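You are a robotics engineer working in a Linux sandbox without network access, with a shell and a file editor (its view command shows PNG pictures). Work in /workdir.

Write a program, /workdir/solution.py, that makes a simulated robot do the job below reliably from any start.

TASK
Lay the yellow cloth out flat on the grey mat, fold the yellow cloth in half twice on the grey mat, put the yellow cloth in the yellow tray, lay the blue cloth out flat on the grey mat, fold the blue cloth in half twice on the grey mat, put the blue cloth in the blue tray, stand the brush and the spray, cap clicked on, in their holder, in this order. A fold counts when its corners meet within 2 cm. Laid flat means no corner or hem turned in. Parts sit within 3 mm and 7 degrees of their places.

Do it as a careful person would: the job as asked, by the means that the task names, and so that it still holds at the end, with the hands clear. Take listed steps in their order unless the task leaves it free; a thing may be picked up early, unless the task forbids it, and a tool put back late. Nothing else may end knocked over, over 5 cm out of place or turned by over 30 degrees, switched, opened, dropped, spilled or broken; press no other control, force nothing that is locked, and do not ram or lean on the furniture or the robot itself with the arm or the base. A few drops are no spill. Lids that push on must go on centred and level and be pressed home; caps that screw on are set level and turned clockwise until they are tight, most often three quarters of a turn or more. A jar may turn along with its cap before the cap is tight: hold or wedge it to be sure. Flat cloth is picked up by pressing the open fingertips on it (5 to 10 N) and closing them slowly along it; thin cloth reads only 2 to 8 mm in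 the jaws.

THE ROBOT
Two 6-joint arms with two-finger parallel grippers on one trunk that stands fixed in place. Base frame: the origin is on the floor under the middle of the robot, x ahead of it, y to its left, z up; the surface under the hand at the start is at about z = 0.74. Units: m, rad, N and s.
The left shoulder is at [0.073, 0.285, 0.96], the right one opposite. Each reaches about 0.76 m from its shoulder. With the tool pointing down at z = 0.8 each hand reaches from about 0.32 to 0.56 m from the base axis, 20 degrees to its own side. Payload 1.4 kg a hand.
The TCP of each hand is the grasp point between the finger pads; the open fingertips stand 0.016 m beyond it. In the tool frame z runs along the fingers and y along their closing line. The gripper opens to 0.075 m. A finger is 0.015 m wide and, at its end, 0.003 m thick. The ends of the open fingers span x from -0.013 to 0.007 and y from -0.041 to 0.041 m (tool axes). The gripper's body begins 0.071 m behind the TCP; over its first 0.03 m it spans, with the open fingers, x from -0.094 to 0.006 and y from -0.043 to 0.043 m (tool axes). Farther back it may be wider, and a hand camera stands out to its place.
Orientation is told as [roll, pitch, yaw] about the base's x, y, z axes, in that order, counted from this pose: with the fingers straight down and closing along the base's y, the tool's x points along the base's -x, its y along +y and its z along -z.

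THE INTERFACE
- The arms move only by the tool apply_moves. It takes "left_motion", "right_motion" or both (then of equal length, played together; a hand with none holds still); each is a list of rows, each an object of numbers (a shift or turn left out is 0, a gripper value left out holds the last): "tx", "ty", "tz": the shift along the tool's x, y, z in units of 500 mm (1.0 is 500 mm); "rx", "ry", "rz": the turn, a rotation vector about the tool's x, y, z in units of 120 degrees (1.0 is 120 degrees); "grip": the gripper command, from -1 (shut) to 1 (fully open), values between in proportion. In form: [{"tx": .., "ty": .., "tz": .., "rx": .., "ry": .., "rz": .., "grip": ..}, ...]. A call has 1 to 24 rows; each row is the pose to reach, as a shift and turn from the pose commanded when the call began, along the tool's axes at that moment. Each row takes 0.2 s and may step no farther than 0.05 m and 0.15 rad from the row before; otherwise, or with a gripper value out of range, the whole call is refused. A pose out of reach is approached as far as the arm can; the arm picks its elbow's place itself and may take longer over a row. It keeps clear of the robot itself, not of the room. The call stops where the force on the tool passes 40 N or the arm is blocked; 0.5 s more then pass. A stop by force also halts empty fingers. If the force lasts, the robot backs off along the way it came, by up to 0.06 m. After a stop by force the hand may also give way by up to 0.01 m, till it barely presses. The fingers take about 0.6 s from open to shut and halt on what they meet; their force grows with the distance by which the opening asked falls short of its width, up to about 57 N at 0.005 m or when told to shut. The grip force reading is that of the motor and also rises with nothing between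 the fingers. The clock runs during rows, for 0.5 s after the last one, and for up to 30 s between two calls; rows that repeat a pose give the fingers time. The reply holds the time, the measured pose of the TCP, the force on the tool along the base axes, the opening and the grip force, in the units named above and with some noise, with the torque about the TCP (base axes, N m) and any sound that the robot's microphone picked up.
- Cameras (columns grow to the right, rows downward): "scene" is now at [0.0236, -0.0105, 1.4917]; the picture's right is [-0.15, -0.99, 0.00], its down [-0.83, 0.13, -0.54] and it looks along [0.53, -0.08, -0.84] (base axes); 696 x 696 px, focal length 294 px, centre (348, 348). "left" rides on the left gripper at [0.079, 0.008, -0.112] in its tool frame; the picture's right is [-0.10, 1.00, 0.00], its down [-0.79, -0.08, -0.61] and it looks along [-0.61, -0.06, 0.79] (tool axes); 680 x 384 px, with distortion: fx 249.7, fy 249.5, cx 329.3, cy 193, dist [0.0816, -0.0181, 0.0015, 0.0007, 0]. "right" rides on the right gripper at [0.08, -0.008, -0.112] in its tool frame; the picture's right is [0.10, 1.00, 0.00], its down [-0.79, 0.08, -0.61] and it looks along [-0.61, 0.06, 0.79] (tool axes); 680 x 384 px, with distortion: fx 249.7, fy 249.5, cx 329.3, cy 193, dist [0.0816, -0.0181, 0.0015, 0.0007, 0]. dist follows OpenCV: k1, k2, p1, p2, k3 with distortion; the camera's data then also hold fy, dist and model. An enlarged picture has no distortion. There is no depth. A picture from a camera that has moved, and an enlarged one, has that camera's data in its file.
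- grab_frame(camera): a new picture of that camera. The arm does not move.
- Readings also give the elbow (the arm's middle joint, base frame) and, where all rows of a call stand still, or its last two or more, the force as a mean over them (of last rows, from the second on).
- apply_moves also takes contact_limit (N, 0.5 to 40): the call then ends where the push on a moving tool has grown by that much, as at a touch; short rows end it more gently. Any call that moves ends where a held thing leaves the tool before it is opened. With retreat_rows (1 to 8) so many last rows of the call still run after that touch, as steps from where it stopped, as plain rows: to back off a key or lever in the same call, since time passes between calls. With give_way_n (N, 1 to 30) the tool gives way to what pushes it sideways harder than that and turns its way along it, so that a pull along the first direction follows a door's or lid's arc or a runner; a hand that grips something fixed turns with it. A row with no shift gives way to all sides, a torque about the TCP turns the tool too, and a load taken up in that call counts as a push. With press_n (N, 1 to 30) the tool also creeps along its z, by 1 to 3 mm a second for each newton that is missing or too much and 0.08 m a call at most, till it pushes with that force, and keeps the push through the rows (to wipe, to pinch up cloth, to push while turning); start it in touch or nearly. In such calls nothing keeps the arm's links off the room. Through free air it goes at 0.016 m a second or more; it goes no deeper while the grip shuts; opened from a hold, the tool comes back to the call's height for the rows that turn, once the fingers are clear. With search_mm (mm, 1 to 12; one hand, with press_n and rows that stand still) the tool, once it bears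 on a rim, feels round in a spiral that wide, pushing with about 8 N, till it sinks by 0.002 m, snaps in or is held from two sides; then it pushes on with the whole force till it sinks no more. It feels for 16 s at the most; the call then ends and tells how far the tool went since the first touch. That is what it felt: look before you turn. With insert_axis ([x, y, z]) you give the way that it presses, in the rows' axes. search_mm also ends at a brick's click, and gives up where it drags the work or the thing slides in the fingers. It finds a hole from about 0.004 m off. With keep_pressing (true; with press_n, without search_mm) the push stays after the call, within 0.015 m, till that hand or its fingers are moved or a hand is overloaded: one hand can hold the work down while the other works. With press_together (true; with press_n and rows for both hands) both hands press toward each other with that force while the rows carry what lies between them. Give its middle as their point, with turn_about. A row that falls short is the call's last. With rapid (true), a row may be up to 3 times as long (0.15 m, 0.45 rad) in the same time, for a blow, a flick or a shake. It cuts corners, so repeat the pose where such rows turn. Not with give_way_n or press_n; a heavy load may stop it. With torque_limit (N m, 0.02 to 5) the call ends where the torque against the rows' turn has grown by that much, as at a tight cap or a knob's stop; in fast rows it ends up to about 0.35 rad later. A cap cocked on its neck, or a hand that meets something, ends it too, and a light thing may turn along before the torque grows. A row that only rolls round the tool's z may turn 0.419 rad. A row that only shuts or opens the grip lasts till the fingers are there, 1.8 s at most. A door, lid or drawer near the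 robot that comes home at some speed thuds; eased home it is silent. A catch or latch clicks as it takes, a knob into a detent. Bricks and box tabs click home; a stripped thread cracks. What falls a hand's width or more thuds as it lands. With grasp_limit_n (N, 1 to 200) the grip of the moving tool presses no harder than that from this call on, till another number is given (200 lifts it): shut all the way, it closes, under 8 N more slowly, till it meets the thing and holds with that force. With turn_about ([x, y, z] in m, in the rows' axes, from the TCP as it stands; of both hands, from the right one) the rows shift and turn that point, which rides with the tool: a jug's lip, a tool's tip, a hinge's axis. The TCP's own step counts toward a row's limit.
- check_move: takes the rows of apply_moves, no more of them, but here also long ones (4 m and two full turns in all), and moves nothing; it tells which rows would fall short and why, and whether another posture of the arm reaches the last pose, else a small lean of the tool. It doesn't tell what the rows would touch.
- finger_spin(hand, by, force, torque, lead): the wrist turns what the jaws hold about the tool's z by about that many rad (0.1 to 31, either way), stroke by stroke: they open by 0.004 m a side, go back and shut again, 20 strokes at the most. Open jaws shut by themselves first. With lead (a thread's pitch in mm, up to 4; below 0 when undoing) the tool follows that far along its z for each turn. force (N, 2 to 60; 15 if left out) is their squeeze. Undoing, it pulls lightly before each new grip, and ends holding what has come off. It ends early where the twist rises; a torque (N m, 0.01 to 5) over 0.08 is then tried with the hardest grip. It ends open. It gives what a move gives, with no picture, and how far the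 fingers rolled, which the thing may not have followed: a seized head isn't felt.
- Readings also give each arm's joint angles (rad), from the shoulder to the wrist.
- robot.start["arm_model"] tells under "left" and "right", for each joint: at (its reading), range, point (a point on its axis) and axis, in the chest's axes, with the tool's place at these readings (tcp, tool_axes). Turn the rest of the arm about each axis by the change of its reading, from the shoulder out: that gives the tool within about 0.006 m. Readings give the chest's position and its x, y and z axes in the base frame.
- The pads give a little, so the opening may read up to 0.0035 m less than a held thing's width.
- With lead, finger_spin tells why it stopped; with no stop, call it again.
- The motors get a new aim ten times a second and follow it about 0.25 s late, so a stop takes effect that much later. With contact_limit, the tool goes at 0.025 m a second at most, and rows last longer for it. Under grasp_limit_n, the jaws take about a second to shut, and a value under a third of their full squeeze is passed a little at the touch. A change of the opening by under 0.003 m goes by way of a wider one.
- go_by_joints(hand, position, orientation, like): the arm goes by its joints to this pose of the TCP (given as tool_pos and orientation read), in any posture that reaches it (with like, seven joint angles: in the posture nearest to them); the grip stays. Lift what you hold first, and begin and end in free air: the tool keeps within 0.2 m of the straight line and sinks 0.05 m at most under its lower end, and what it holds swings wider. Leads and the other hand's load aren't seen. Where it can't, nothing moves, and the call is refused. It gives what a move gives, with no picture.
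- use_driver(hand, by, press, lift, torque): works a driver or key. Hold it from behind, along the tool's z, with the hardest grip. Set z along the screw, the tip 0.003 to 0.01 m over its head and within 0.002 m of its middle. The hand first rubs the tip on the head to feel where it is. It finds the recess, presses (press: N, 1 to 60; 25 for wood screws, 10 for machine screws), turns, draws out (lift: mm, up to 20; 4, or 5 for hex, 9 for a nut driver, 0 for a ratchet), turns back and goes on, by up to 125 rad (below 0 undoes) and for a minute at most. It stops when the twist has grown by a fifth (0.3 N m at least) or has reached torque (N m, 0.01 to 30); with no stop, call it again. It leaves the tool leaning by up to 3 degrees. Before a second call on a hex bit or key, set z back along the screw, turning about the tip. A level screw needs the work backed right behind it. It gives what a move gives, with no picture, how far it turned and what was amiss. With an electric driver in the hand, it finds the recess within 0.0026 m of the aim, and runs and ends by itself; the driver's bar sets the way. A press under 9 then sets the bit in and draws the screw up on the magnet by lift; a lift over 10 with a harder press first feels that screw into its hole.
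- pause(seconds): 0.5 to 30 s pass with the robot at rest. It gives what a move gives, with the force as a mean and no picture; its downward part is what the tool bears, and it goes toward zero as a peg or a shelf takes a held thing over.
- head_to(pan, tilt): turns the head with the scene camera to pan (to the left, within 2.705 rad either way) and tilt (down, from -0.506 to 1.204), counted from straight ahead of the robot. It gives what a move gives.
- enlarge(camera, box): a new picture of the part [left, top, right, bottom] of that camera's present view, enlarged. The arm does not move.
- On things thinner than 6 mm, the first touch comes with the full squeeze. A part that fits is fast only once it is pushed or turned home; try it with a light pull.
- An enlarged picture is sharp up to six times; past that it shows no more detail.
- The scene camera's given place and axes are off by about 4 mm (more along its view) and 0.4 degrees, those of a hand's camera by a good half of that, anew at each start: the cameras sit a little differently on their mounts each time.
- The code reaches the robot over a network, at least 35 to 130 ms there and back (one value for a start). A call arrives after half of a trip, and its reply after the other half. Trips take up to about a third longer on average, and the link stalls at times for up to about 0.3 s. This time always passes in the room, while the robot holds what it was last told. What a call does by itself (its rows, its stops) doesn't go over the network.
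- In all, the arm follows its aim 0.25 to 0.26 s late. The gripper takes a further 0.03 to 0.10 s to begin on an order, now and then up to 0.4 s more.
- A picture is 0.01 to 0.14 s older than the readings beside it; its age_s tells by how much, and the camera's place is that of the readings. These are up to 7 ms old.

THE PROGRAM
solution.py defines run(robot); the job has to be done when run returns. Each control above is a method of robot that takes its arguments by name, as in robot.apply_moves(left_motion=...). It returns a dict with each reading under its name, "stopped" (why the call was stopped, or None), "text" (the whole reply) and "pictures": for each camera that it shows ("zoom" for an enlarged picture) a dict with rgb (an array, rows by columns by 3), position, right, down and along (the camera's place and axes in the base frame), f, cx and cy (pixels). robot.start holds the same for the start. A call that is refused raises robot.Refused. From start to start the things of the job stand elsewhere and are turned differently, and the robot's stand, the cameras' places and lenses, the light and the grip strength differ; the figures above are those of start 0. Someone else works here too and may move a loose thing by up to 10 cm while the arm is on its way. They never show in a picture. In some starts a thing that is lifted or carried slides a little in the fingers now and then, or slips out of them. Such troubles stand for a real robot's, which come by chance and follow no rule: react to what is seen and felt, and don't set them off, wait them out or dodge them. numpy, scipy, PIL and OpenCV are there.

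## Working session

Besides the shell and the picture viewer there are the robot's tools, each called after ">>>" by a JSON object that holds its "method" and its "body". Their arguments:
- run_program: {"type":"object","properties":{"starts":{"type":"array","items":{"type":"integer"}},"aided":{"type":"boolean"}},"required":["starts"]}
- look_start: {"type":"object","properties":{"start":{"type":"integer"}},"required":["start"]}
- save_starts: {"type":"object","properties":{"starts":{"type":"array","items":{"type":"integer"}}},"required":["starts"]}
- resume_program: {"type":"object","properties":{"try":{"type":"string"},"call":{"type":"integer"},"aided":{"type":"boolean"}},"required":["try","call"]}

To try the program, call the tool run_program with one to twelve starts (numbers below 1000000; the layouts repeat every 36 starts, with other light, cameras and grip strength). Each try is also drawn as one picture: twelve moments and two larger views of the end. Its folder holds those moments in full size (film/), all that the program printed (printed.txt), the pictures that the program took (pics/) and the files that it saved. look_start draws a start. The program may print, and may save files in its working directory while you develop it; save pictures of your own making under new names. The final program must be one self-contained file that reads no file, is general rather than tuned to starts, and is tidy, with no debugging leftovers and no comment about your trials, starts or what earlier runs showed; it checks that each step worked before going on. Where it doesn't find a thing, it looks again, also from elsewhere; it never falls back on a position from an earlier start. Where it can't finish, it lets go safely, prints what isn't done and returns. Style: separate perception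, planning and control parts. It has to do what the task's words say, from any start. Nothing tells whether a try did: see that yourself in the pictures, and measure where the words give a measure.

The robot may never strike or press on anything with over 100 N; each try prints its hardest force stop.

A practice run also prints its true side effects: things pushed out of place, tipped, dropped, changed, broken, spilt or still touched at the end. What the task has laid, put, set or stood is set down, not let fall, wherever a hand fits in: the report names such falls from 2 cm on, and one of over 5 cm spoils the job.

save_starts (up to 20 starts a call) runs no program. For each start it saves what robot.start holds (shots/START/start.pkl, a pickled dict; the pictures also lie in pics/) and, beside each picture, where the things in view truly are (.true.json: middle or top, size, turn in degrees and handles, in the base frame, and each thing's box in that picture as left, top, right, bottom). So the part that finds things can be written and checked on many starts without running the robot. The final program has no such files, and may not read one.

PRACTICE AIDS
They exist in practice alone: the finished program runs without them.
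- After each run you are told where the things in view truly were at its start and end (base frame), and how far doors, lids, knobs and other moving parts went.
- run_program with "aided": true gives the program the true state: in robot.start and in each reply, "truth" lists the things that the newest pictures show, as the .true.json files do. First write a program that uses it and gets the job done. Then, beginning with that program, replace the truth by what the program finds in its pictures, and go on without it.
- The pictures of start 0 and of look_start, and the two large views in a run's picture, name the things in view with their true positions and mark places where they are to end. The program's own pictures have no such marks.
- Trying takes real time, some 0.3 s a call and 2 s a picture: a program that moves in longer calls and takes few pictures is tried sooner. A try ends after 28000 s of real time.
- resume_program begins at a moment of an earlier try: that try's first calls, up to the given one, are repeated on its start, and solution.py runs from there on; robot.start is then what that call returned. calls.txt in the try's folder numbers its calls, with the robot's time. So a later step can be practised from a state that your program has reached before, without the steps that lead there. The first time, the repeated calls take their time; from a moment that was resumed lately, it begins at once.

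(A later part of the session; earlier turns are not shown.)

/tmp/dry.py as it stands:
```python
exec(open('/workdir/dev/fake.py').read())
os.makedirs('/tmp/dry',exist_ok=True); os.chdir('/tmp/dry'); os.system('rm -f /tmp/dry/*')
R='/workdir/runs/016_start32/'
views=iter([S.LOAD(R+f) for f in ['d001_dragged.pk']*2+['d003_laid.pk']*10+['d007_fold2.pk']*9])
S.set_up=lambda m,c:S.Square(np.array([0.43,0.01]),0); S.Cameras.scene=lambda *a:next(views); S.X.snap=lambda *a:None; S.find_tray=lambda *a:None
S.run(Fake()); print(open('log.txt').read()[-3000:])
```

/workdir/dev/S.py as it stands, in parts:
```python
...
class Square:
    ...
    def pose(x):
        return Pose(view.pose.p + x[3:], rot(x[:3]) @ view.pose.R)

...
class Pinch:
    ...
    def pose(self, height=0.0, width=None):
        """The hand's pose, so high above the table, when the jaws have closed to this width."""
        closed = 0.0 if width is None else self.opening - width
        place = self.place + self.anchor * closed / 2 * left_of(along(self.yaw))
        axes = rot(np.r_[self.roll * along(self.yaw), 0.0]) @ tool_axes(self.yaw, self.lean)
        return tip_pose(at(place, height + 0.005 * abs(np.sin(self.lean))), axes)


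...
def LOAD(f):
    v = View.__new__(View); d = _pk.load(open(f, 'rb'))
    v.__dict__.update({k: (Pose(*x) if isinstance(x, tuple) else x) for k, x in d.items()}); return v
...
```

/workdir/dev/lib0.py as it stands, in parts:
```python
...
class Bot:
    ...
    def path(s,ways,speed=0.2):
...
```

```bash
cd /workdir && cat src/50_control.py src/60_setup.py dev/dbg.py dev/fake.py dev/dry.py build.py
```

```text
# ----------------------------------------------------------------------------
# Control: moves, cameras and touches
# ----------------------------------------------------------------------------

ROW_TIME, MAX_ROWS = 0.2, 24


def grip_value(opening):
    return float(np.clip(2 * opening / FULL_OPENING - 1, -1, 1))


class Motion:
    """Moves the hands between true poses, keeping track of what is commanded."""

    def __init__(self, robot):
        self.robot = robot
        self.reply = robot.start
        self.arms = {hand: Arm(hand) for hand in HANDS}
        self.command = {hand: self.reading(hand) for hand in HANDS}
        self.opening = {hand: FULL_OPENING if self.width(hand) > 0.07 else self.width(hand) for hand in HANDS}

    def call(self, name, **arguments):
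        reply = getattr(self.robot, name)(**arguments)
        if "left_tool_pos" in reply:
            self.reply = reply
        return reply

    def reading(self, hand):
        turn = Rotation.from_euler("xyz", self.reply[hand + "_orientation"]).as_matrix()
        return Pose(np.array(self.reply[hand + "_tool_pos"], float), turn @ POINTING_DOWN)

    def pose(self, hand):
        return self.arms[hand].true_pose(self.reading(hand))

    def width(self, hand):
        return self.reply[hand + "_gripper_width"]

    def force(self, hand):
        return np.array(self.reply[hand + "_force"], float)

    def _rows(self, hand, steps):
        start, rows = self.command[hand], []
        for pose, opening in steps:
            shift = start.R.T @ (pose.p - start.p) / 0.5
            turn = rot_vector(start.R.T @ pose.R) / np.radians(120)
            values = map(float, (*shift, *turn, grip_value(opening)))
            rows.append(dict(zip(("tx", "ty", "tz", "rx", "ry", "rz", "grip"), values)))
        return rows

    def play(self, steps, **options):
        """Run rows of (commanded pose, opening) per hand. Returns why they ended early, or None."""
        count = max(map(len, steps.values()))
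        steps = {hand: [(self.arms[hand].within_reach(pose), opening)
                        for pose, opening in rows + rows[-1:] * (count - len(rows))] for hand, rows in steps.items()}
        for first in range(0, count, MAX_ROWS):
            part = {hand: rows[first:first + MAX_ROWS] for hand, rows in steps.items()}
            reply = self.call("apply_moves", **{hand + "_motion": self._rows(hand, rows)
                                                for hand, rows in part.items()}, **options)
            cut = reply["stopped"] or next((key for key in reply if "out of reach" in key), None)
            for hand, rows in part.items():
                self.command[hand], self.opening[hand] = rows[-1]
                if cut or "press_n" in options:
                    self.command[hand] = self.reading(hand)
            if cut:
                return cut
        return None

    def steps(self, ways, speed, openings=None, leads=None):
        """Rows through the true poses in ways, all hands passing theirs together."""
        rows = {hand: [] for hand in ways}
        last, passed = dict(self.command), {hand: self.reading(hand) for hand in ways}
        for poses in zip(*ways.values()):
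            aims = {hand: self.arms[hand].reading_for(pose) for hand, pose in zip(ways, poses)}
            goal = {hand: aim.led(leads[hand]) if leads else self.arms[hand].overcoming(passed[hand], aim)
                    for hand, aim in aims.items()}
            passed = aims
            count = max(max(norm(goal[hand].p - last[hand].p) / (speed * ROW_TIME),
                            norm(rot_vector(last[hand].R.T @ goal[hand].R)) / 0.14) for hand in ways)
            count = max(1, int(np.ceil(count)))
            for hand in ways:
                opening = (openings or {}).get(hand, self.opening[hand])
                rows[hand] += [(last[hand].towards(goal[hand], (k + 1) / count), opening) for k in range(count)]
            last.update(goal)
        return rows

    def move(self, ways, speed=0.22, openings=None, leads=None, **options):
        return self.play(self.steps(ways, speed, openings, leads), **options)

    def travel(self, ways, openings=None):
        """Go through these true poses in free air, turning the joints evenly."""
        rows = {hand: [] for hand in ways}
        last = {hand: self.arms[hand].joints(self.command[hand]) for hand in ways}
        for poses in zip(*ways.values()):
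            goal = {hand: self.arms[hand].joints(self.arms[hand].reading_for(pose)) for hand, pose in zip(ways, poses)}
            for count in itertools.count(1):
                part = {hand: [self.arms[hand].chain(q)[0] for q in np.linspace(last[hand], goal[hand], count + 1)]
                        for hand in ways}
                if all(norm(b.p - a.p) < 0.06 and norm(rot_vector(a.R.T @ b.R)) < 0.24
                       for way in part.values() for a, b in zip(way, way[1:])):
                    break
            for hand in ways:
                rows[hand] += [(pose, (openings or {}).get(hand, self.opening[hand])) for pose in part[hand][1:]]
            last = goal
        return self.play({hand: way + way[-1:] for hand, way in rows.items()}, rapid=True)

    def lead(self, hand):
        """How far the command is ahead of the reading."""
        command, reading = self.command[hand], self.reading(hand)
        return Pose(command.p - reading.p, command.R @ reading.R.T)

    def press(self, poses, force):
        """From just above, press down at these true poses. Returns the leads that keep the push."""
        lags = {hand: self.lead(hand) for hand in poses}
        leads = {hand: lags[hand].led(self.arms[hand].give(pose, -force * UP)) for hand, pose in poses.items()}
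        rows = self.steps({hand: [pose] for hand, pose in poses.items()}, 0.1, leads=lags)
        for hand, pose in poses.items():
            touch, opening = rows[hand][-1]
            push = self.arms[hand].reading_for(pose).led(leads[hand])
            count = int(max(norm(push.p - touch.p) / 0.04, norm(rot_vector(touch.R.T @ push.R)) / 0.12)) + 1
            rows[hand] += [(touch.towards(push, k / count), opening) for k in range(count + 1)]
        self.play(rows)
        return leads

    def settle(self, goals, reach=0.0015, turn=0.006, tries=4):
        """Push the commands on until the hands, which trail them, stand at these true poses."""
        goals = {hand: self.arms[hand].reading_for(pose) for hand, pose in goals.items()}
        for _ in range(tries):
            steps = {}
            for hand, goal in goals.items():
                arm, now = self.arms[hand], self.reading(hand)
                if norm(goal.tip - now.tip) > reach or norm(rot_vector(goal.R @ now.R.T)) > turn:
                    q, aimed = arm.joints(now), arm.joints(self.command[hand])
                    error = np.clip(arm.joints(goal) - q, -0.03, 0.03)
                    lead = np.sign(error) * np.clip(np.sign(error) * (aimed - q), 0.6 * arm.LAG, 3 * arm.LAG)
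                    aim = arm.chain(np.where(abs(error) > 0.0012, q + error + lead, aimed))[0]
                    count = 1 + int(max(norm(aim.p - self.command[hand].p) / 0.045, norm(arm.joints(aim) - aimed) / 0.08))
                    steps[hand] = [(self.command[hand].towards(aim, (k + 1) / count), self.opening[hand])
                                   for k in range(count)]
            if not steps:
                return None
            cut = self.play(steps)
            if cut:
                return cut
        return None

    def grip(self, openings, rows=1, **options):
        """Take the jaws to these openings evenly, with the hands standing still."""
        return self.play({hand: [(self.command[hand], self.opening[hand] + (goal - self.opening[hand]) * (k + 1) / rows)
                                 for k in range(rows)] for hand, goal in openings.items()}, **options)


class Cameras:
    """Takes pictures and gives them their cameras' true poses."""

    def __init__(self, motion):
        self.motion = motion
        self.correction = Pose(np.zeros(3), np.eye(3))
        self.wide = {}

    def _take(self, camera, name, **arguments):
        reply = self.motion.call(name, camera=camera, **arguments)
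        view = View(next(iter(reply["pictures"].values())))
        if camera == "scene":
            view.pose = Pose(view.told.p + self.correction.p, self.correction.R @ view.told.R)
        else:
            view.pose = self.motion.arms[camera].true_camera(self.motion.reading(camera), view.told)
        return view

    def whole(self, camera):
        self.wide[camera] = self._take(camera, "grab_frame")
        return self.wide[camera]

    def enlarged(self, camera, box):
        return self._take(camera, "enlarge", box=[int(round(v)) for v in box])

    def scene(self, places, border=0.0, height=0.0):
        """An enlarged scene picture that holds these places on the table."""
        wide = self.wide["scene"]
        corners = [at(place + border * corner, z) for place in np.atleast_2d(places)
                   for corner in SQUARE for z in (0.0, height)]
        pixels = wide.project(corners)
        size = len(wide.rgb)
        half = float(np.clip(np.ptp(pixels, axis=0).max() / 2, size / 12, size / 2))
        middle = np.clip((pixels.min(0) + pixels.max(0)) / 2, half, size - half)
        return self.enlarged("scene", [*(middle - half), *(middle + half)])


def sighting_poses(arm, mat):
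    """Hand poses of varied posture from which the camera sees most of the mat."""
    wishes = [(-0.16, 0.08, 0.20, 0.1, 0.15), (-0.08, 0.07, 0.15, 1.3, 0.15), (-0.05, 0.10, 0.13, 0.7, 0.45),
              (-0.14, -0.04, 0.16, 0.0, 0.35), (-0.02, 0.00, 0.13, 1.0, 0.10), (-0.12, 0.02, 0.21, 0.6, 0.20),
              (-0.10, 0.13, 0.14, 0.9, 0.05)]
    poses = []
    for x, y, height, yaw, lean in wishes:
        point = at(mat.place([x, y * arm.side]), height)
        point[0] = max(point[0], 0.26)
        options = (Pose(point, tool_axes(-arm.side * yaw, lean + more)) for more in np.arange(0, 0.5, 0.05))
        poses += list(itertools.islice((pose for pose in options if arm.margin(pose) > 0.15), 1))
    return poses


def set_up(motion, cameras):
    """Clear the view, find the mat and calibrate the scene camera and both arms against it."""
    motion.move({hand: [parking_pose(hand)] for hand in HANDS}, openings=dict.fromkeys(HANDS, FULL_OPENING))
    for pan, tilt in ((-0.1, 1.0), (0.1, 0.9), (-0.3, 0.9)):
        motion.call("head_to", pan=pan, tilt=tilt)
        mat = find_mat(cameras.whole("scene"))
        view = mat and cameras.scene(mat.middle, MAT_HALF + 0.04)
        fit = mat and fit_camera_to_mat(view, mat, (25, 12, 5, 3))
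        if fit:
            break
    else:
        raise Failed("the mat was not found")
    shift = (view.told.p - fit[0].p) * [1, 1, 0]
    mat.middle = mat.middle + shift[:2]
    cameras.correction = Pose(fit[0].p + shift - view.told.p, fit[0].R @ view.told.R.T)
    cameras.wide["scene"].pose = fit[0].moved(shift)
    for hand in HANDS:
        arm, sightings = motion.arms[hand], []
        fingertips = fingertip_gaps(cameras.enlarged(hand, [250, 120, 420, 216]), motion.reading(hand),
                                    motion.width(hand))
        for pose in sighting_poses(arm, mat):
            motion.travel({hand: [pose]})
            view = cameras.whole(hand)
            fit = fit_camera_to_mat(view, mat, (32, 15, 6, 3), gripper_shadow(view))
            if fit:
                sightings.append(Sighting(motion.reading(hand), view.told, *fit))
                arm.errors = fit_arm_errors(arm, sightings, fingertips)
        DBG(hand, len(sightings), 'sightings, last err', fit and np.degrees(rot_vector(fit[0].R @ view.pose.R.T)).round(2), fit and ((fit[0].p - view.pose.p) * 1e3).round(1), bool(fingertips))
        if len(sightings) < 3:
            raise Failed(f"the {hand} camera does not see the mat")
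        motion.travel({hand: [parking_pose(hand)]})
    return mat


import pickle as _pk, time as _time, os as _os
np.set_printoptions(precision=4, suppress=True, linewidth=200)
_T0 = _time.time()
def DBG(*a):
    with open('log.txt', 'a') as f: print(*a, file=f)
_N = [0]
def SAVE(name, obj):
    _N[0] += 1
    if isinstance(obj, np.ndarray):
        cv2.imwrite(f'd{_N[0]:03d}_{name}.jpg', obj[..., ::-1] if obj.ndim == 3 else obj, [1, 92])
    else:
        d = {k: ((v.p, v.R) if isinstance(v, Pose) else v) for k, v in obj.__dict__.items()}
        _pk.dump(d, open(f'd{_N[0]:03d}_{name}.pk', 'wb'))
def LOAD(f):
    v = View.__new__(View); d = _pk.load(open(f, 'rb'))
    v.__dict__.update({k: (Pose(*x) if isinstance(x, tuple) else x) for k, x in d.items()}); return v
_call = Motion.call
_CALLS = [0]
def _logged(self, name, **k):
    t0 = self.reply['time_s']; r = _call(self, name, **k); _CALLS[0] += 1
    n = len(k.get('left_motion', k.get('right_motion', [])))
    with open('texts.txt', 'a') as f: print(f'#{_CALLS[0]} {name} rows={n} dt={r.get("time_s", t0) - t0:.1f}', ' | '.join(l for l in r['text'].split('\n') if not any(w in l for w in ('elbow', 'chest', 'torque:', 'head pan', 'orientation'))) if name == 'apply_moves' else '', file=f)
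    cut = r.get('stopped') or next((key + ' ' + str(r[key]) for key in r if 'out of reach' in key), None)
    extra = [l for l in r['text'].split('\n') if ('sound' in l or 'leant' in l or 'heard' in l)]
    if cut or extra: DBG('   !', _CALLS[0], name, cut, extra)
    if 'truth' in r: self.truth = {**getattr(self, 'truth', {}), **{t['name']: t for t in r['truth']}}
    return r
Motion.call = _logged
def NOW(m): return f"[#{_CALLS[0]} t={m.reply['time_s']} real={_time.time()-_T0:.0f}]"
def DRAW(cloth, marks=(), scale=2):
    im = cv2.resize(cloth.top, None, fx=scale, fy=scale, interpolation=cv2.INTER_CUBIC)
    P = lambda p: tuple(int(v) for v in np.round((cloth.grid.pixel(p) + 0.5) * scale - 0.5))
    for c in cloth.corners:
        col = (255, 0, 0) if c.quality > 0.3 else (255, 255, 255)
        cv2.circle(im, P(c.place), 4, col, 1)
        cv2.putText(im, f'{c.quality:.2f}', P(c.place + 0.012 * c.inward), 0, 0.5, col, 1)
    for p in marks: cv2.drawMarker(im, P(p), (255, 0, 255), 1, 12, 2)
    cv2.putText(im, f'A={cloth.area*1e4:.0f}', (2, im.shape[0] - 5), 0, 0.6, (0, 255, 0), 1)
    n = max(im.shape[:2] + (330 * scale,)); out = np.zeros((n, n, 3), np.uint8); out[:im.shape[0], :im.shape[1]] = im
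    return out
"""Offline dry run: a perfect fake robot that replays saved scene pictures; only catches coding errors."""
import sys,os,pickle,glob,importlib.util,numpy as np
spec=importlib.util.spec_from_file_location('sol','/workdir/solution.py'); S=importlib.util.module_from_spec(spec); sys.modules['sol']=S; spec.loader.exec_module(S)
from scipy.spatial.transform import Rotation
class Fake:
    def __init__(s):
        s.P={h:S.parking_pose(h) for h in S.HANDS}; s.w=dict.fromkeys(S.HANDS,0.075); s.t=0; s.start=s.reply(); s.start['pictures']={'scene':{'f':float(sys.argv[1]) if len(sys.argv)>1 else 290.0}}
    def reply(s):
        r={'time_s':round(s.t,1),'stopped':None,'text':''}
        for h,p in s.P.items(): r.update({h+'_tool_pos':p.p,h+'_orientation':Rotation.from_matrix(p.R@S.POINTING_DOWN).as_euler('xyz'),h+'_gripper_width':max(s.w[h],0.0015),h+'_gripper_force':0,h+'_force':[0,0,0]})
        return r
    def apply_moves(s,rapid=False,**k):
        for h in S.HANDS:
            p0=s.P[h]
            for r in k.get(h+'_motion',[]):
                p=S.Pose(p0.p+p0.R@np.array([r['tx'],r['ty'],r['tz']])*0.5,p0.R@S.rot(np.array([r['rx'],r['ry'],r['rz']])*np.radians(120)))
                f=3 if rapid else 1
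                assert S.norm(p.p-s.P[h].p)<0.05*f and S.norm(S.rot_vector(p.R.T@s.P[h].R))<0.15*f,'row too long'
                s.P[h]=p; s.w[h]=(r['grip']+1)/2*0.075
        s.t+=0.5+0.2*max(len(v) for n,v in k.items() if 'motion' in n); return s.reply()
exec(open('/workdir/dev/fake.py').read())
no=sys.argv[2]; d=f'/tmp/dry_start{no}'; os.makedirs(d,exist_ok=True); os.chdir(d); os.system(f'rm -f {d}/*')
R='/workdir/runs/'
first=[glob.glob(R+f'010_start0/d00*_{n}.pk')[0] for n in ('yellow','blue')]
views=iter([S.LOAD(f) for f in first+[R+'017_start0/d002_dragged.pk']+[R+'017_start0/d006_laid.pk']*(1 if int(no) in S.FOLD else 20)+[R+'017_start0/d014_fold1.pk']*20])
S.set_up=lambda m,c:(setattr(m,'truth',{}),S.Square(np.array([0.433,0.01]),0))[1]; S.Cameras.scene=lambda *a:next(views); S.Cameras.whole=lambda *a:None; S.X.snap=lambda *a:None
S.run(Fake()); os.system("grep -vE '^ (landed|closed|pressed|spread|carried|top|swept)' log.txt | cut -c1-200 | tail -40")
"""build.py [experiment.py] | build.py final : concatenates src/ into solution.py (and dev/S.py for offline use)."""
import glob,sys,re
src=''.join(open(f).read() for f in sorted(glob.glob('/workdir/src/*.py')))
dbg=open('/workdir/dev/dbg.py').read()
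open('/workdir/dev/S.py','w').write(src+dbg)
if len(sys.argv)>1 and sys.argv[1]=='final':
    out=''.join(l for l in src.splitlines(True) if not re.match(r'\s*(DBG|SAVE)\(',l) and '#DEV' not in l).rstrip()+'\n'
else:
    out=src+dbg+''.join(open(f).read() for f in sys.argv[1:])
compile(out,'solution.py','exec')
open('/workdir/solution.py','w').write(out)
```

```bash
cd /workdir && cat dev/xlib.py dev/e9.py; ls runs | sed 's/_start.*//' | sort | uniq -c; ls dev
```

```text
def tipz(m, h):
    p = m.pose(h); return round(((p.tip[2] - TABLE) - 0.005 * abs(p.R[2, 0])) * 1e3, 1)
def state(m, hs):
    return ' | '.join(f"{h[0]} {m.pose(h).tip[:2].round(3)} z={tipz(m,h)} tilt={np.degrees(m.pose(h).R[2,1]):.1f} w={m.width(h)*1e3:.1f} g={m.reply[h+'_gripper_force']:.0f} F={m.force(h).round(0)}" for h in hs) + f" t={m.reply['time_s']} #{_CALLS[0]}"
def ways(lst): return {h: [d[h] for d in lst] for h in lst[0]}
class X:
    def __init__(s, robot):
        s.m = Motion(robot); s.c = Cameras(s.m); s.mat = set_up(s.m, s.c); s.room = Room(s.m.arms, s.mat); DBG(s.mat, NOW(s.m), _os.getcwd())
        s.rng = np.random.default_rng(int(robot.start['pictures']['scene']['f'] * 1e4)); s.strip = {h: [] for h in HANDS}; s.photos = True; s.final = 0.0; s.rows = 8; s.swing = False
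    def snap(s, hs, label):
        for h in hs if s.photos and label.startswith(getattr(s,'keep','')) else ():
            im = cv2.resize(s.c.enlarged(h, [235, 75, 435, 188]).rgb, (400, 226), interpolation=cv2.INTER_AREA); im = np.clip(im.astype(np.float32) ** 0.8 * 3.3, 0, 255).astype(np.uint8)
            cv2.putText(im, f'{h[0]} {label} w={s.m.width(h)*1e3:.1f}', (3, 16), 0, 0.55, (255, 0, 255), 2); s.strip[h].append(im)
    def flush(s, name):
        for h in HANDS:
            if s.strip[h]: SAVE(f'strip_{name}_{h[0]}', np.hstack(s.strip[h])); s.strip[h] = []
    def land(s, poses, force):
        m = s.m; up = {h: p.moved(0.008 * UP) for h, p in poses.items()}
        m.move({h: [p] for h, p in up.items()}, speed=0.15); m.settle(up, reach=0.002, turn=0.008, tries=2)
        L = m.press(poses, force); DBG(' landed', state(m, poses), 'miss', [((m.pose(h).tip - p.tip)[:2] * 1e3).round(1).tolist() for h, p in poses.items()])
        return L
    def approach(s, P):
        ends = {h: p.pose(0.04) for h, p in P.items()}; via = s.room.way_in(ends)
        if via is None or s.m.travel(ways(via + [ends]), openings={h: p.opening for h, p in P.items()}): raise Failed('approach')
    def close(s, P, L, floor):
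        m = s.m; R = {}; rows = s.rows
        for h, p in P.items():
            R[h] = [(m.arms[h].reading_for(p.pose(floor, p.opening * max(0, 1 - (k + 1.5) / rows))).led(L[h]).moved(0.001 * (k % 2) * np.r_[along(p.yaw), 0]), s.final + (p.opening - s.final) * (1 - (k + 1) / rows)) for k in range(rows)]
        cut = m.play(R)
        if cut: m.grip(dict.fromkeys(P, s.final))
        DBG(' closed', bool(cut), state(m, P))
    def pinch(s, P, press=6, floor=0.001, tries=3):
        m = s.m; s.approach(P); todo = dict(P)
        for k in range(tries):
            L = s.land({h: p.pose(floor) for h, p in todo.items()}, press + 4 * k); s.snap(todo, 'landed')
            s.close(todo, L, floor); s.snap(todo, 'closed')
            todo = {h: p for h, p in todo.items() if m.width(h) < 0.0005}
            if not todo: return True
            DBG(' MISSED', list(todo), k)
            m.grip({h: p.opening for h, p in todo.items()}); m.move({h: [p.pose(0.02)] for h, p in todo.items()})
        return False
    def withdraw(s, hs, dz=0.05):
        m = s.m; up = {h: s.room.raised(h, m.pose(h), dz * UP) or m.pose(h).moved(dz * UP) for h in hs}
        m.move(ways([up]), speed=0.15); s.snap(hs, 'up'); via = s.room.way_in(up) or []
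        m.travel(ways(via + [{h: parking_pose(h) for h in hs}]))
    def spread(s, S, onward, floor, sweep, top, press):
        m = s.m; on = np.r_[onward, 0]; slide = sweep + 0.009
        at0 = {h: p.pose(floor, 0.0).moved(-slide * on) for h, p in S.items()}
        P2 = {h: p.moved(top * UP + sweep * on) for h, p in at0.items()}; P3 = {h: p.moved(0.004 * UP) for h, p in at0.items()}
        m.move({h: [p.moved(0.006 * UP)] for h, p in P2.items()}, speed=0.1, leads={h: m.lead(h) for h in S}); m.settle(P2, reach=0.003, turn=0.015, tries=2); DBG(' top', state(m, S)); s.snap(S, f'top{top}')
        m.move({h: [p.moved(-0.006 * on)] for h, p in P3.items()}, speed=0.05, leads={h: Pose(m.lead(h).p * [0, 0, 1], m.lead(h).R) for h in S}); DBG(' swept', state(m, S)); s.snap(S, f'sweep{sweep}')
        m.settle(P3, reach=0.005, turn=0.012, tries=1)
        L = m.press(at0, press); DBG(' pressed', state(m, S)); s.snap(S, f'press{press}')
        L = {h: Pose(l.p - on * (l.p @ on) + 0.005 * on, l.R) for h, l in L.items()}
        n = 11; rows = {h: [(m.arms[h].reading_for(p.pose(floor, p.opening * np.clip((k - 1) / 8, 0, 1)).moved(-slide * on * max(0, 1 - (k + 1) / 4))).led(L[h]), s.final + (p.opening - s.final) * np.clip((k - 2) / 8, 0, 1)) for k in range(n)] for h, p in S.items()}
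        m.play(rows); DBG(' spread', state(m, S), [p.place.round(3).tolist() for p in S.values()]); s.snap(S, 'spread')
    def carry(s, plan, name, floor=0.001, speed=0.15, sweep=0.022, top=0.027, press=4, squeeze=9, release=0.016):
        m = s.m; P = plan.pinches; DBG('carry', name, sweep, top, press, {h: (p.place.round(3).tolist(), round(np.degrees(p.yaw)), round(float(p.lean), 2)) for h, p in P.items()})
        s.widths = None
        if s.pinch(P, press=squeeze, floor=floor):
            if plan.spread:
                rest = plan.way
                if len(P) == 2:
                    m.move(ways(plan.way[:4]), speed=speed); DBG(' hung', state(m, P)); rest = plan.way[4:]; pl = [m.pose(h).tip[:2] for h in P]
                    SAVE('air', s.c.scene(pl, 0.035, 0.10).rgb)
                    if s.swing:
                        on = np.r_[plan.onward, 0]; m.play({h: [(m.command[h].moved(a * on), m.opening[h]) for a in [0.035, 0.07, 0.035, 0] * 4 + [0] * 4] for h in P}); DBG(' swung', state(m, P))
                    else: m.play({h: [(m.command[h], m.opening[h])] * 12 for h in P})
                    SAVE('air_swung' if s.swing else 'air_still', s.c.scene(pl, 0.035, 0.10).rgb)
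                m.move(ways(rest), speed=speed); DBG(' carried', state(m, P)); s.widths = [round(m.width(h) * 1e3, 1) for h in P]
                s.spread(plan.spread, plan.onward, 0.001, sweep, top, press)
            elif len(P) == 2:
                m.move(ways(plan.way[:2]), speed=speed); DBG(' lifted', state(m, P)); s.snap(P, 'lifted'); SAVE('air', s.c.scene([p.place for p in P.values()], 0.13, 0.1).rgb)
                m.move(ways(plan.way[2:-1]), speed=speed); DBG(' carried', state(m, P)); s.snap(P, 'down'); s.widths = [round(m.width(h) * 1e3, 1) for h in P]
                m.settle(plan.way[-2], reach=0.004, turn=0.05, tries=1); m.grip(dict.fromkeys(P, release)); m.move(ways(plan.way[-1:]), speed=0.06, leads={h: m.lead(h) for h in P}); s.snap(P, 'free')
            else:
                m.move(ways(plan.way[:2]), speed=speed); DBG(' lifted', state(m, P)); s.snap(P, 'lifted')
                m.move(ways(plan.way[2:]), speed=speed); m.settle(plan.way[-1], reach=0.004, turn=0.05, tries=1); DBG(' carried', state(m, P)); s.snap(P, 'down'); m.grip(dict.fromkeys(P, 0.025)); s.snap(P, 'free')
        else: m.grip(dict.fromkeys(P, 0.04))
        s.withdraw(P); s.flush(name)
    def stretch(s, P, shifts, press):
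        m = s.m; s.approach(P); poses = {h: p.pose(0.001) for h, p in P.items()}; L = s.land(poses, press); R = {}
        for h, p in poses.items():
            d = np.r_[shifts[h], 0]; end = p.moved(d); arm = m.arms[h]; a = m.command[h]
            b = arm.overcoming(arm.reading_for(p), arm.reading_for(end)).led(arm.give(end, press * (0.8 * unit(d) - UP) - 2 * UP)) if norm(d) else a
            R[h] = [(a.towards(b, min(1, (k + 1) / 8)), 0.0) for k in range(9)]
        m.play(R); DBG(' slid', state(m, P), [((m.pose(h).tip - p.tip)[:2] * 1e3).round().tolist() for h, p in poses.items()], [(d * 1e3).round().tolist() for d in shifts.values()]); s.snap(P, 'slid')
        m.move({h: [m.pose(h).moved(0.012 * UP)] for h in P}, speed=0.1); s.withdraw(P, 0.04); s.flush('stretch')
    def look(s, colour, tray, name):
        v = s.c.scene(s.mat.middle + [0, 0.03 if colour == 'yellow' else -0.05], 0.26); cl = find_cloth(v, colour, tray); q = Quad(cl); SAVE(name, v); SAVE(name, DRAW(cl, q.corners))
        DBG(name, 'area', round(cl.area * 1e4), 'len', (q.lengths * 1e3).round(), 'cgap', (q.corner_gaps * 1e3).round(), 'hgap', (q.hem_gaps * 1e3).round(), [(k.place.round(3).tolist(), round(k.quality, 2)) for k in cl.corners if k.quality > 0.05], NOW(s.m))
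        return cl, q
def four(cl):
    best = None
    for q in itertools.combinations(sorted(cl.corners, key=lambda k: k.index), 4):
        p = np.array([k.place for k in q])
        e = np.r_[np.linalg.norm(p - np.roll(p, 1, 0), axis=1) - 0.25, np.linalg.norm(p - np.roll(p, 2, 0), axis=1)[:2] - 0.3536]
        if best is None or norm(e) < best[0]: best = (norm(e), q)
    return best
def run(robot):
    try: go(robot)
    except Exception as e:
        import traceback; DBG(traceback.format_exc())
def quad_corners(cl,q):
    out=[]
    for k,p in enumerate(q.corners):
        near=[c for c in cl.corners if norm(c.place-p)<0.014]; i=int(np.linalg.norm(cl.outline-p,axis=1).argmin())
        best=max(near,key=lambda c:c.square,default=None); ed=np.array([unit(q.corners[k-1]-p),unit(q.corners[(k+1)%4]-p)])
        if best is None or best.square<0.3: best=Corner(p,i,ed,None,1.57,0.0,0.0)
        else: best=Corner(best.place,best.index,ed,None,1.57,best.square,best.quality)
        out.append(best)
    return out
def quadlike(cl,q): return q is not None and cl.area>0.057 and abs(q.lengths-0.25).max()<0.02
def pairs(cl,q):
    if quadlike(cl,q):
        K=quad_corners(cl,q); return [(-K[i].square-K[(i+1)%4].square,K[i],K[(i+1)%4],0.25) for i in range(4)]
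    out=[]; n=len(cl.outline)
    for a,b in itertools.permutations([k for k in cl.corners if k.angle<2.2],2):
        arc=(b.index-a.index)%n; ch=norm(a.place-b.place)
        if not(0.13<ch<0.275) or arc>340: continue
        bulge=max(0,(-(cl.stretch(a.index,0,arc)-a.place)@left_of(unit(b.place-a.place))).max())
        L=min(0.25,ch+0.6*(arc/1e3-ch)) if bulge<0.02 else min(0.25,ch)
        sharp=lambda k:max(k.quality,0.3*np.clip((2.1-k.angle)/0.6,0,1))
        out.append((sharp(a)+sharp(b)-15*abs(L-0.25)-12*bulge,a,b,L))
    return sorted(out,key=lambda t:-t[0])[:4]
def pull(x,cl,hands):
    room,mat=x.room,x.mat; opts=[]
    for K in cl.corners:
        out=unit(K.place-cl.middle)
        for d in itertools.product(np.arange(-0.12,0.13,0.04),repeat=2):
            dest=mat.place(d); u=unit(dest-K.place); L=norm(dest-K.place)
            if L<0.08 or K.angle>2.2: continue
            opts.append((norm(dest-0.17*u-mat.middle)*6-out@u*1.0-K.quality*0.5-0.2*(2.2-K.angle),K,dest))
    for _,K,dest in sorted(opts,key=lambda t:t[0])[:60]:
        for h in sorted(HANDS,key=lambda h:-SIDE[h]*K.place[1])[:1]:
            if norm(dest-x.m.arms[h].base[:2])>0.60: continue
            p=plan_drag(room,h,cl,K,[dest],0.055)
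            if p and room.way_in({h:p.pinches[h].pose(0.04)}) is not None: return p
def one(x,place,yaw,**k):
    o=[(2*(p.lean-0.1)**2+abs(p.yaw-azimuth(x.room,h,place))*0.1+norm(place-x.m.arms[h].base[:2]),h,p) for h in HANDS for p, in leaning_pinches(x.room,h,[place],yaw,**k)[:1]]
    return min(o,key=lambda t:t[0])[1:] if o else (None,None)
def plan_stretch(room,cl,q,k):
    ends=[q.corners[k],q.corners[(k+2)%4]]; d=unit(ends[0]-ends[1]); missing=0.3536-norm(ends[0]-ends[1]); spots=[]
    for e,sg in zip(ends,(-1,1)):
        pts=e+np.outer(np.arange(0,0.06,0.001),sg*d); ok=cl.grid.look_up(cl.depth,pts)>0.010
        if not ok.any(): return None
        spots.append(pts[ok.argmax()])
    e1=min((q.corners[(k+j)%4]-ends[1] for j in (1,3)),key=lambda e:abs(norm(e)-0.25)); e1=unit(e1); ideal=ends[1]+0.25*(e1+left_of(e1)*np.sign(left_of(e1)@d))
    shifts=[ideal-ends[0]+0.012*d,d*0]; order=(0,1) if spots[0][1]>spots[1][1] else (1,0); options={}
    for h,i in zip(HANDS,order):
        o=[]
        for t in (0,-0.5,0.5,-1,1):
            yaw=azimuth(room,h,spots[i])+t; pl=spots[i]+0.004*along(yaw)
            o+=[(2*(p.lean-0.15)**2+0.2*abs(t),p) for p,_ in leaning_pinches(room,h,[pl,pl+shifts[i]],yaw,opening=0.0) if p.lean>0.05]
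        options[h]=sorted(o,key=lambda t:t[0])
    pair=pair_of_pinches(room,options)
    return pair and (pair[1],{h:shifts[i] for h,i in zip(HANDS,order)},missing)
def go(robot):
    x=X(robot); m,c,mat,room=x.m,x.c,x.mat,x.room; rng=x.rng; no=int(_os.getcwd().split('start')[-1]); col='blue' if no in BLUE else 'yellow'; side=1 if col=='yellow' else -1
    x.keep=('closed','top','spread','slid'); trays={}; x.final=FINAL[no]*1e-3
    for cc,sg in (('yellow',1),('blue',-1)):
        v=c.scene(mat.place([[-0.24,0.08*sg],[0.25,0.47*sg]])); trays[cc]=find_tray(v,cc); room.things[cc]=rim_balls(trays[cc])
        if cc==col: cl=find_cloth(v,cc,trays[cc]); SAVE('heap',v); SAVE('heap',DRAW(cl))
    tray=trays[col]; c.whole('scene')
    for n in ('screen spray','dust brush','spray cap'):
        if n in m.truth: t=m.truth[n]; room.things[n]=column_balls(t['centre'],t['size'][0]/2,t['size'][2])
    room.things['holder']=np.vstack([column_balls(mat.place([dx,-0.43]),0.022,0.025) for dx in (-0.03,0,0.03)])
    cy=np.clip(0,mat.middle[1]-0.025,mat.middle[1]+0.025); targets=[np.array([mat.middle[0]+dx,cy]) for dx in (-0.01,-0.025,-0.04,0.01,0.025)]
    q=None
    def gaps(cl,q,pl,pr):
        K=quad_corners(cl,q); i,j=(int(np.linalg.norm(q.corners-pp,axis=1).argmin()) for pp in (pl,pr)); return [f'{q.corner_gaps[n]*1e3:.0f}/{K[n].square:.1f}' for n in (i,j,(2*i-j)%4,(2*j-i)%4)]
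    for k in range(9):
        if m.reply['time_s']>(165 if no in FOLD else 270): break
        if no in FOLD and k>1 and quadlike(cl,q) and cl.area>0.059: break
        tail=float(rng.choice([0.008,0.013])); sweep=float(rng.choice([0.012,0.02])); top=tail+0.009; plans=[]; t0=_time.time(); x.swing=bool(rng.random()<0.65)
        if norm(cl.middle-mat.middle)<0.17:
            for sc,a,b,L in pairs(cl,q):
                p=plan_hang(room,cl,a,b,targets,L,(1.57,0.009,tail,0.044,0.0))
                if p: plans.append((p[0]-4*sc,p[1],a,b,L))
        DBG('plan time',round(_time.time()-t0,1))
        if not plans:
            p=pull(x,cl,HANDS)
            if not p: DBG('no plan'); return
            x.carry(p,'drag',sweep=0.018,top=0.022); DBG('RES drag final',x.final,'w',x.widths); cl,q=x.look(col,tray,'dragged'); continue
        _,p,a,b,L=min(plans,key=lambda p:p[0]); DBG('pair',a.place,b.place,round(a.quality,2),round(b.quality,2),round(L,3))
        before=gaps(cl,q,p.pinches['left'].place,p.pinches['right'].place); a0=cl.area
        SAVE('plan',DRAW(cl,[pp.place+sg*pp.opening/2*left_of(along(pp.yaw)) for pp in p.pinches.values() for sg in (-1,1)]))
        x.carry(p,'hang',speed=0.18,sweep=sweep,top=round(top,3)); cl,q=x.look(col,tray,'laid'); ends=[p.spread[h].place for h in HANDS]
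        DBG('RES',col,'final',x.final,'tail',tail,'sweep',sweep,'swing',int(x.swing),'way',int(p.onward[0]),'area',round(a0*1e4),round(cl.area*1e4),'before',*before,'after',*gaps(cl,q,*ends),'hem',int(q.hem_gaps.max()*1e3),'w',x.widths)
        for e in ends:
            if cl.area<0.045 or cl.area>0.0615: break
            st=plan_stretch(room,cl,q,int(np.linalg.norm(q.corners-e,axis=1).argmin()))
            if not st or st[2]<0.006: DBG('no stretch',st and st[2]); continue
            a0=cl.area; press=float(rng.choice([3,5])); x.stretch(st[0],st[1],press); cl,q=x.look(col,tray,'stretched')
            DBG('RES stretch press',press,'missing',round(st[2]*1e3),'area',round(a0*1e4),round(cl.area*1e4),'after',*gaps(cl,q,*ends),'hem',int(q.hem_gaps.max()*1e3))
    if no not in FOLD: return
    opening,squeeze,final=FOLD[no]; x.keep=''
    t0=_time.time(); p=plan_first_fold(room,q,side,((0.008,0.008),opening)); DBG('plan time',round(_time.time()-t0,1),p and p.onward)
    x.carry(p,'fold1',speed=0.12); u=p.onward; cl,q=x.look(col,tray,'fold1')
    x.keep='trial'; x.rows=12
    for share,(op,sq,fin,edge) in zip((0.2,0.8),TRIALS[no]):
        k=int((q.midpoints@u).argmin()); a,b=q.corners[k],q.corners[(k+1)%4]; d=left_of(unit(b-a)); e=a+share*(b-a); e=cl.outline[np.linalg.norm(cl.outline-e,axis=1).argmin()]; x.final=fin*1e-3
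        if edge:
            for half in (1,-1):
                yaw=heading(d)+half*np.pi/2; an=np.sign(left_of(along(yaw))@d); h,p=one(x,e+(edge-op/2)*d,yaw,opening=op,anchor=an,roll=-an*0.06)
                if h: break
        else: h,p=one(x,e+0.014*d,heading(d),opening=op)
        DBG('layers',op,sq,fin,edge,h,p)
        if not h: continue
        if x.pinch({h:p},press=sq,floor=0.002,tries=1):
            x.snap([h],f'trial{op} {sq} {fin}'); w0=m.width(h); m.move({h:[p.pose(0.045,0.0)]},speed=0.08); DBG('RES layers',op,sq,fin,edge,'w',w0,state(m,[h])); x.snap([h],'trial up'); SAVE('trial',c.scene(e,0.1).rgb); m.move({h:[p.pose(0.006,0.0)]},speed=0.08)
            L=m.press({h:p.pose(0.002,0.0)},6); m.play({h:[(m.arms[h].reading_for(p.pose(0.002,op*(j+1)/6)).led(L[h]),op*(j+1)/6) for j in range(6)]})
        else: m.grip({h:op})
        x.withdraw([h]); x.flush('layers')
    x.keep=''; cl,q=x.look(col,tray,'trials'); k=int((q.midpoints@u).argmax()); x.final=final*1e-3
    p=plan_second_fold(room,q.midpoints[k],q.midpoints[(k+2)%4],0.25,side,(0.008,0.010),opening); DBG('fold2',p and p.onward)
    holder=min(HANDS,key=lambda h:norm(p.pinches[h].place-q.midpoints[k])); closed=p.way[-1][holder].tip[:2]
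    x.carry(p,'fold2',speed=0.1,floor=0.002,squeeze=squeeze,release=0.02); cl,q=x.look(col,tray,'fold2')
    k=int(np.linalg.norm(q.corners-closed,axis=1).argmin()); d=q.inward(k); tip=cl.outline[(cl.outline@d).argmin()]; h='left' if side>0 else 'right'
    p=plan_stow(room,h,tip,d,tray,(0,0.012,0.04,0.06),0.05); DBG('stow',bool(p))
    x.carry(p,'stow',speed=0.1,floor=0.003); v=c.scene(tray.middle,0.12); SAVE('tray',v.rgb)
BLUE=(1,4,24)
FINAL={6:3,7:2,12:3,15:2,2:3,0:2,1:2,4:3,24:2,3:3,8:4,9:2}
FOLD={6:(0.075,8,4),7:(0.075,14,4),12:(0.06,14,3),15:(0.075,8,0),2:(0.06,20,4),0:(0.075,14,3)}
TRIALS={6:((0.075,15,4,0),(0.04,6,4,0.03)),7:((0.06,8,4,0),(0.05,22,4,0)),12:((0.075,8,4,0),(0.04,6,3,0.02)),15:((0.06,15,4,0),(0.075,4,4,0)),2:((0.075,8,0,0),(0.05,6,4,0.04)),0:((0.075,22,4,0),(0.05,15,3,0))}
      1 003
      1 004
      3 005
      1 006
      1 007
      1 008
      1 009
     12 010
      3 011
      1 012
      3 013
      2 014
      6 015
      7 016
      8 017
     12 018
     12 019
      3 020
     12 021
S.py
__pycache__
body.py
cal0.py
cal1.py
cal2.py
cal3.py
corners.py
dbg.py
dry.py
e1.py
e2.py
e3.py
e4.py
e5.py
e6.py
e7.py
e8.py
e9.py
fake.py
lib0.py
meet.py
meet2.py
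mont.py
p1.py
prof.py
seq.py
t1.py
tips.py
xlib.py
zoom.py
```

```bash
cd /workdir && cat dev/prof.py dev/mont.py dev/seq.py; ls runs/010_start0 runs/018_start*/d003* ; cat shots/0/pics/000_scene.true.json | head -c 3000
```

```text
import sys,json,glob; sys.path.insert(0,'/workdir/dev')
from S import *
def truth(s): 
    t=json.load(open(f'/workdir/shots/{s}/pics/000_scene.true.json')); t=t if isinstance(t,list) else t.get('things',t)
    return {x['name']:x for x in t[::-1]}
if __name__=='__main__':
    ims=[]
    for s in (21,9):
        v=LOAD(f'runs/018_start{s}/d003_items.pk'); T=truth(s)
        for n in ('screen spray','dust brush','spray cap','holder'):
            c=T[n]['centre'] if n!='holder' else np.array(T['grey mat']['top'])+[0,-0.43,0]
            p=v.project(at(c,0.045 if n in ('screen spray','dust brush') else 0.012)); h=75 if n!='holder' else 100
            ims.append(cv2.resize(cv2.getRectSubPix(v.rgb,(2*h,2*h),tuple(map(float,p))),(480,480),interpolation=cv2.INTER_CUBIC))
    cv2.imwrite('/tmp/m.png',np.vstack([np.hstack(ims[:4]),np.hstack(ims[4:])])[...,::-1])
    print(v.rgb.shape,v.focal)
    for s in range(36):
        T=truth(s); m=np.array(T['grey mat']['top'][:2]); print(s,m,*[(n[:6],np.round(T[n]['centre'][:2],3).tolist(),round(norm(np.array(T[n]['centre'][:2])-[0.06,-0.3]),2)) if n in T else None for n in ('screen spray','dust brush','spray cap')])
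import sys,pickle
from PIL import Image, ImageDraw
def load(f):
    if f.endswith('.pkl'): return Image.fromarray(pickle.load(open(f,'rb'))['pic']['rgb'])
    if f.endswith('.pk'): return Image.fromarray(pickle.load(open(f,'rb'))['rgb'])
    return Image.open(f).convert('RGB')
out,cols,w=sys.argv[1],int(sys.argv[2]),int(sys.argv[3]); fs=sys.argv[4:]
ims=[load(f) for f in fs]
ims=[i.resize((w,int(i.size[1]*w/i.size[0])),Image.LANCZOS) for i in ims]
h=max(i.size[1] for i in ims)
W=Image.new('RGB',(cols*w,h*((len(ims)+cols-1)//cols)))
for k,i in enumerate(ims):
    ImageDraw.Draw(i).text((3,3),'/'.join(fs[k].split('/')[-2:]).replace('start','').rsplit('.',1)[0][-40:],fill=(255,0,255))
    W.paste(i,((k%cols)*w,(k//cols)*h))
W.save(out)
"""seq.py out run starts pattern width maxcols: one row per start."""
import sys,glob,re
from PIL import Image,ImageDraw
out,run,starts,pat,w,mc=sys.argv[1:7]; w=int(w); mc=int(mc); rows=[]
for s in starts.split(','):
    fs=[f for f in sorted(glob.glob(f'/workdir/runs/{run}_start{s}/d*.jpg')) if re.search(pat,f.split('/')[-1])]
    rows+=[(s,fs[k:k+mc]) for k in range(0,len(fs),mc)]
W=Image.new('RGB',(w*max(len(f) for _,f in rows),w*len(rows)))
for r,(s,fs) in enumerate(rows):
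    for c,f in enumerate(fs):
        i=Image.open(f).convert('RGB'); k=w/max(i.size); i=i.resize((int(i.size[0]*k),int(i.size[1]*k)),Image.LANCZOS); ImageDraw.Draw(i).text((2,1),s+' '+f.split('/')[-1][1:-4],fill=(255,80,255)); W.paste(i,(c*w,r*w))
W.save(out)
runs/018_start0/d003_items.pk
runs/018_start1/d003_items.pk
runs/018_start11/d003_items.pk
runs/018_start14/d003_items.pk
runs/018_start21/d003_items.pk
runs/018_start24/d003_items.pk
runs/018_start3/d003_items.pk
runs/018_start31/d003_items.pk
runs/018_start34/d003_items.pk
runs/018_start4/d003_items.pk
runs/018_start8/d003_items.pk
runs/018_start9/d003_items.pk

runs/010_start0:
calls.txt
d001_tips_left.pk
d002_tips_right.pk
d003_yellow.pk
d004_blue.pk
d005_items.pk
d006_wide.pk
film
film.png
log.txt
mat.txt
pics
printed.txt
solution.py
{"time_s": 0.0, "things": [{"name": "yellow cloth", "centre": [0.34, 0.263, 0.753], "corners": [[0.404, 0.321, 0.741], [0.24, 0.305, 0.741], [0.278, 0.147, 0.741], [0.448, 0.195, 0.743]], "top_z": 0.79, "box": [194, 373, 272, 457]}, {"name": "grey mat", "top": [0.433, 0.01, 0.74], "size": [0.33, 0.33], "yaw": -90.0}, {"name": "yellow tray", "top": [0.573, 0.282, 0.744], "size": [0.17, 0.17], "yaw": -90.0}, {"name": "blue cloth", "centre": [0.4, -0.291, 0.752], "corners": [[0.379, -0.209, 0.741], [0.322, -0.205, 0.749], [0.405, -0.37, 0.742], [0.502, -0.332, 0.77]], "top_z": 0.786, "box": [398, 330, 451, 392]}, {"name": "blue tray", "top": [0.573, -0.262, 0.744], "size": [0.17, 0.17], "yaw": -90.0}, {"name": "screen spray", "centre": [0.371, -0.538, 0.786], "size": [0.032, 0.032, 0.092], "yaw": -27.0, "tilt": 0, "foot_top_z": [0.74, 0.832], "box": [502, 345, 526, 368]}, {"name": "dust brush", "centre": [0.495, -0.501, 0.787], "size": [0.026, 0.026, 0.094], "yaw": 123.0, "tilt": 0,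 "foot_top_z": [0.74, 0.834], "box": [476, 309, 495, 333]}, {"name": "spray cap", "centre": [0.325, -0.314, 0.754], "size": [0.024, 0.024, 0.029], "yaw": 64.0, "tilt": 0, "foot_top_z": [0.74, 0.769], "box": [435, 380, 446, 392]}, {"name": "parcel box right front ear", "centre": [0.297, -0.701, 0.741], "handles": [[0.302, -0.678, 0.741]], "moves": "turns", "axis": [1.0, 0.0, 0.0], "pivot": [0.297, -0.73, 0.741], "now": -0.0, "shut_open": [90.0, 0.0], "box": [560, 371, 588, 386]}, {"name": "parcel box inner wall", "centre": [0.418, -0.648, 0.741], "handles": [[0.418, -0.633, 0.741]], "moves": "turns", "axis": [1.0, 0.0, 0.0], "pivot": [0.418, -0.672, 0.741], "now": -0.0, "shut_open": [90.0, 0.0], "box": [515, 320, 559, 373]}, {"name": "mended phone", "centre": [0.468, -0.565, 0.748], "size": [0.112, 0.048, 0.016], "yaw": -174.0, "tilt": 0, "foot_top_z": [0.74, 0.756], "box": [488, 318, 520, 351]}, {"name": "parcel box wall top", "centre": [0.418, -0.675, 0.741], "moves": "turns", "axis": [1.0, 0.0, 0.0], "pivot": [0.418, -0.679, 0.741], "now": -0.0, "shut_open": [90.0, 0.0], "box": [529, 320, 561, 371]}, {"name": "parcel box front wall", "centre": [0.418, -0.703, 0.741], "moves": "turns", "axis": [1.0, 0.0, 0.0], "pivot": [0.418, -0.727, 0.741], "now": -0.0, "shut_open": [90.0, 0.0], "box": [530, 317, 574, 372]}, {"name": "parcel box right side", "centre": [0.297, -0.793, 0.741], "moves": "turns", "axis": [0.0, 1.0, 0.0], "pivot": [0.321, -0.793, 0.741], "now": 0.0, "shut_open": [90.0, 0.0], "box": [586, 364, 613, 384]}, {"name": "parcel box", "centre": [0.418, -0.793, 0.741], "size": [0.193, 0.133, 0.003], "yaw": -180.0, "tilt": 0, "foot_top_z": [0.74, 0.743], "box": [544, 312, 613, 365]}]}
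```

```bash
cd /workdir && cat > /tmp/a.py <<'E'
import sys; sys.path.insert(0,'dev')
from S import *
import glob
fs=sorted(glob.glob('runs/010_start*/d005_items.pk'))
ims=[]
for f in fs:
    v=LOAD(f); print(f,v.rgb.shape,v.focal,v.pose.p); im=cv2.resize(v.rgb,(480,480),interpolation=cv2.INTER_AREA); cv2.putText(im,f.split('/')[1],(5,20),0,0.6,(255,0,255),2); ims.append(im)
cv2.imwrite('/tmp/m.png',np.vstack([np.hstack(ims[i:i+4]) for i in (0,4,8)])[...,::-1])
E
python3 /tmp/a.py
```

```text
runs/010_start0/d005_items.pk (696, 696, 3) [1391.8 1391.8] [ 0.0314 -0.0065  1.4902]
runs/010_start1/d005_items.pk (696, 696, 3) [1367.1 1367.1] [ 0.0323 -0.0071  1.4807]
runs/010_start10/d005_items.pk (696, 696, 3) [1363.4 1363.4] [ 0.023  -0.0125  1.4917]
runs/010_start15/d005_items.pk (696, 696, 3) [1435. 1435.] [ 0.019  -0.0169  1.4943]
runs/010_start16/d005_items.pk (696, 696, 3) [1465.6 1465.6] [ 0.0202 -0.0104  1.4932]
runs/010_start2/d005_items.pk (696, 696, 3) [1531.5 1531.5] [ 0.0245 -0.0103  1.4957]
runs/010_start21/d005_items.pk (696, 696, 3) [1376.7 1376.7] [ 0.0308 -0.0035  1.4805]
runs/010_start24/d005_items.pk (696, 696, 3) [1518.3 1518.3] [ 0.037  -0.0007  1.4816]
runs/010_start31/d005_items.pk (696, 696, 3) [1450.4 1450.4] [ 0.0238 -0.0063  1.491 ]
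runs/010_start34/d005_items.pk (696, 696, 3) [1480. 1480.] [ 0.0254 -0.0073  1.4971]
runs/010_start4/d005_items.pk (696, 696, 3) [1558.8 1558.8] [ 0.0274 -0.0105  1.4948]
runs/010_start5/d005_items.pk (696, 696, 3) [1314.5 1314.5] [ 0.0261 -0.0084  1.4873]
```

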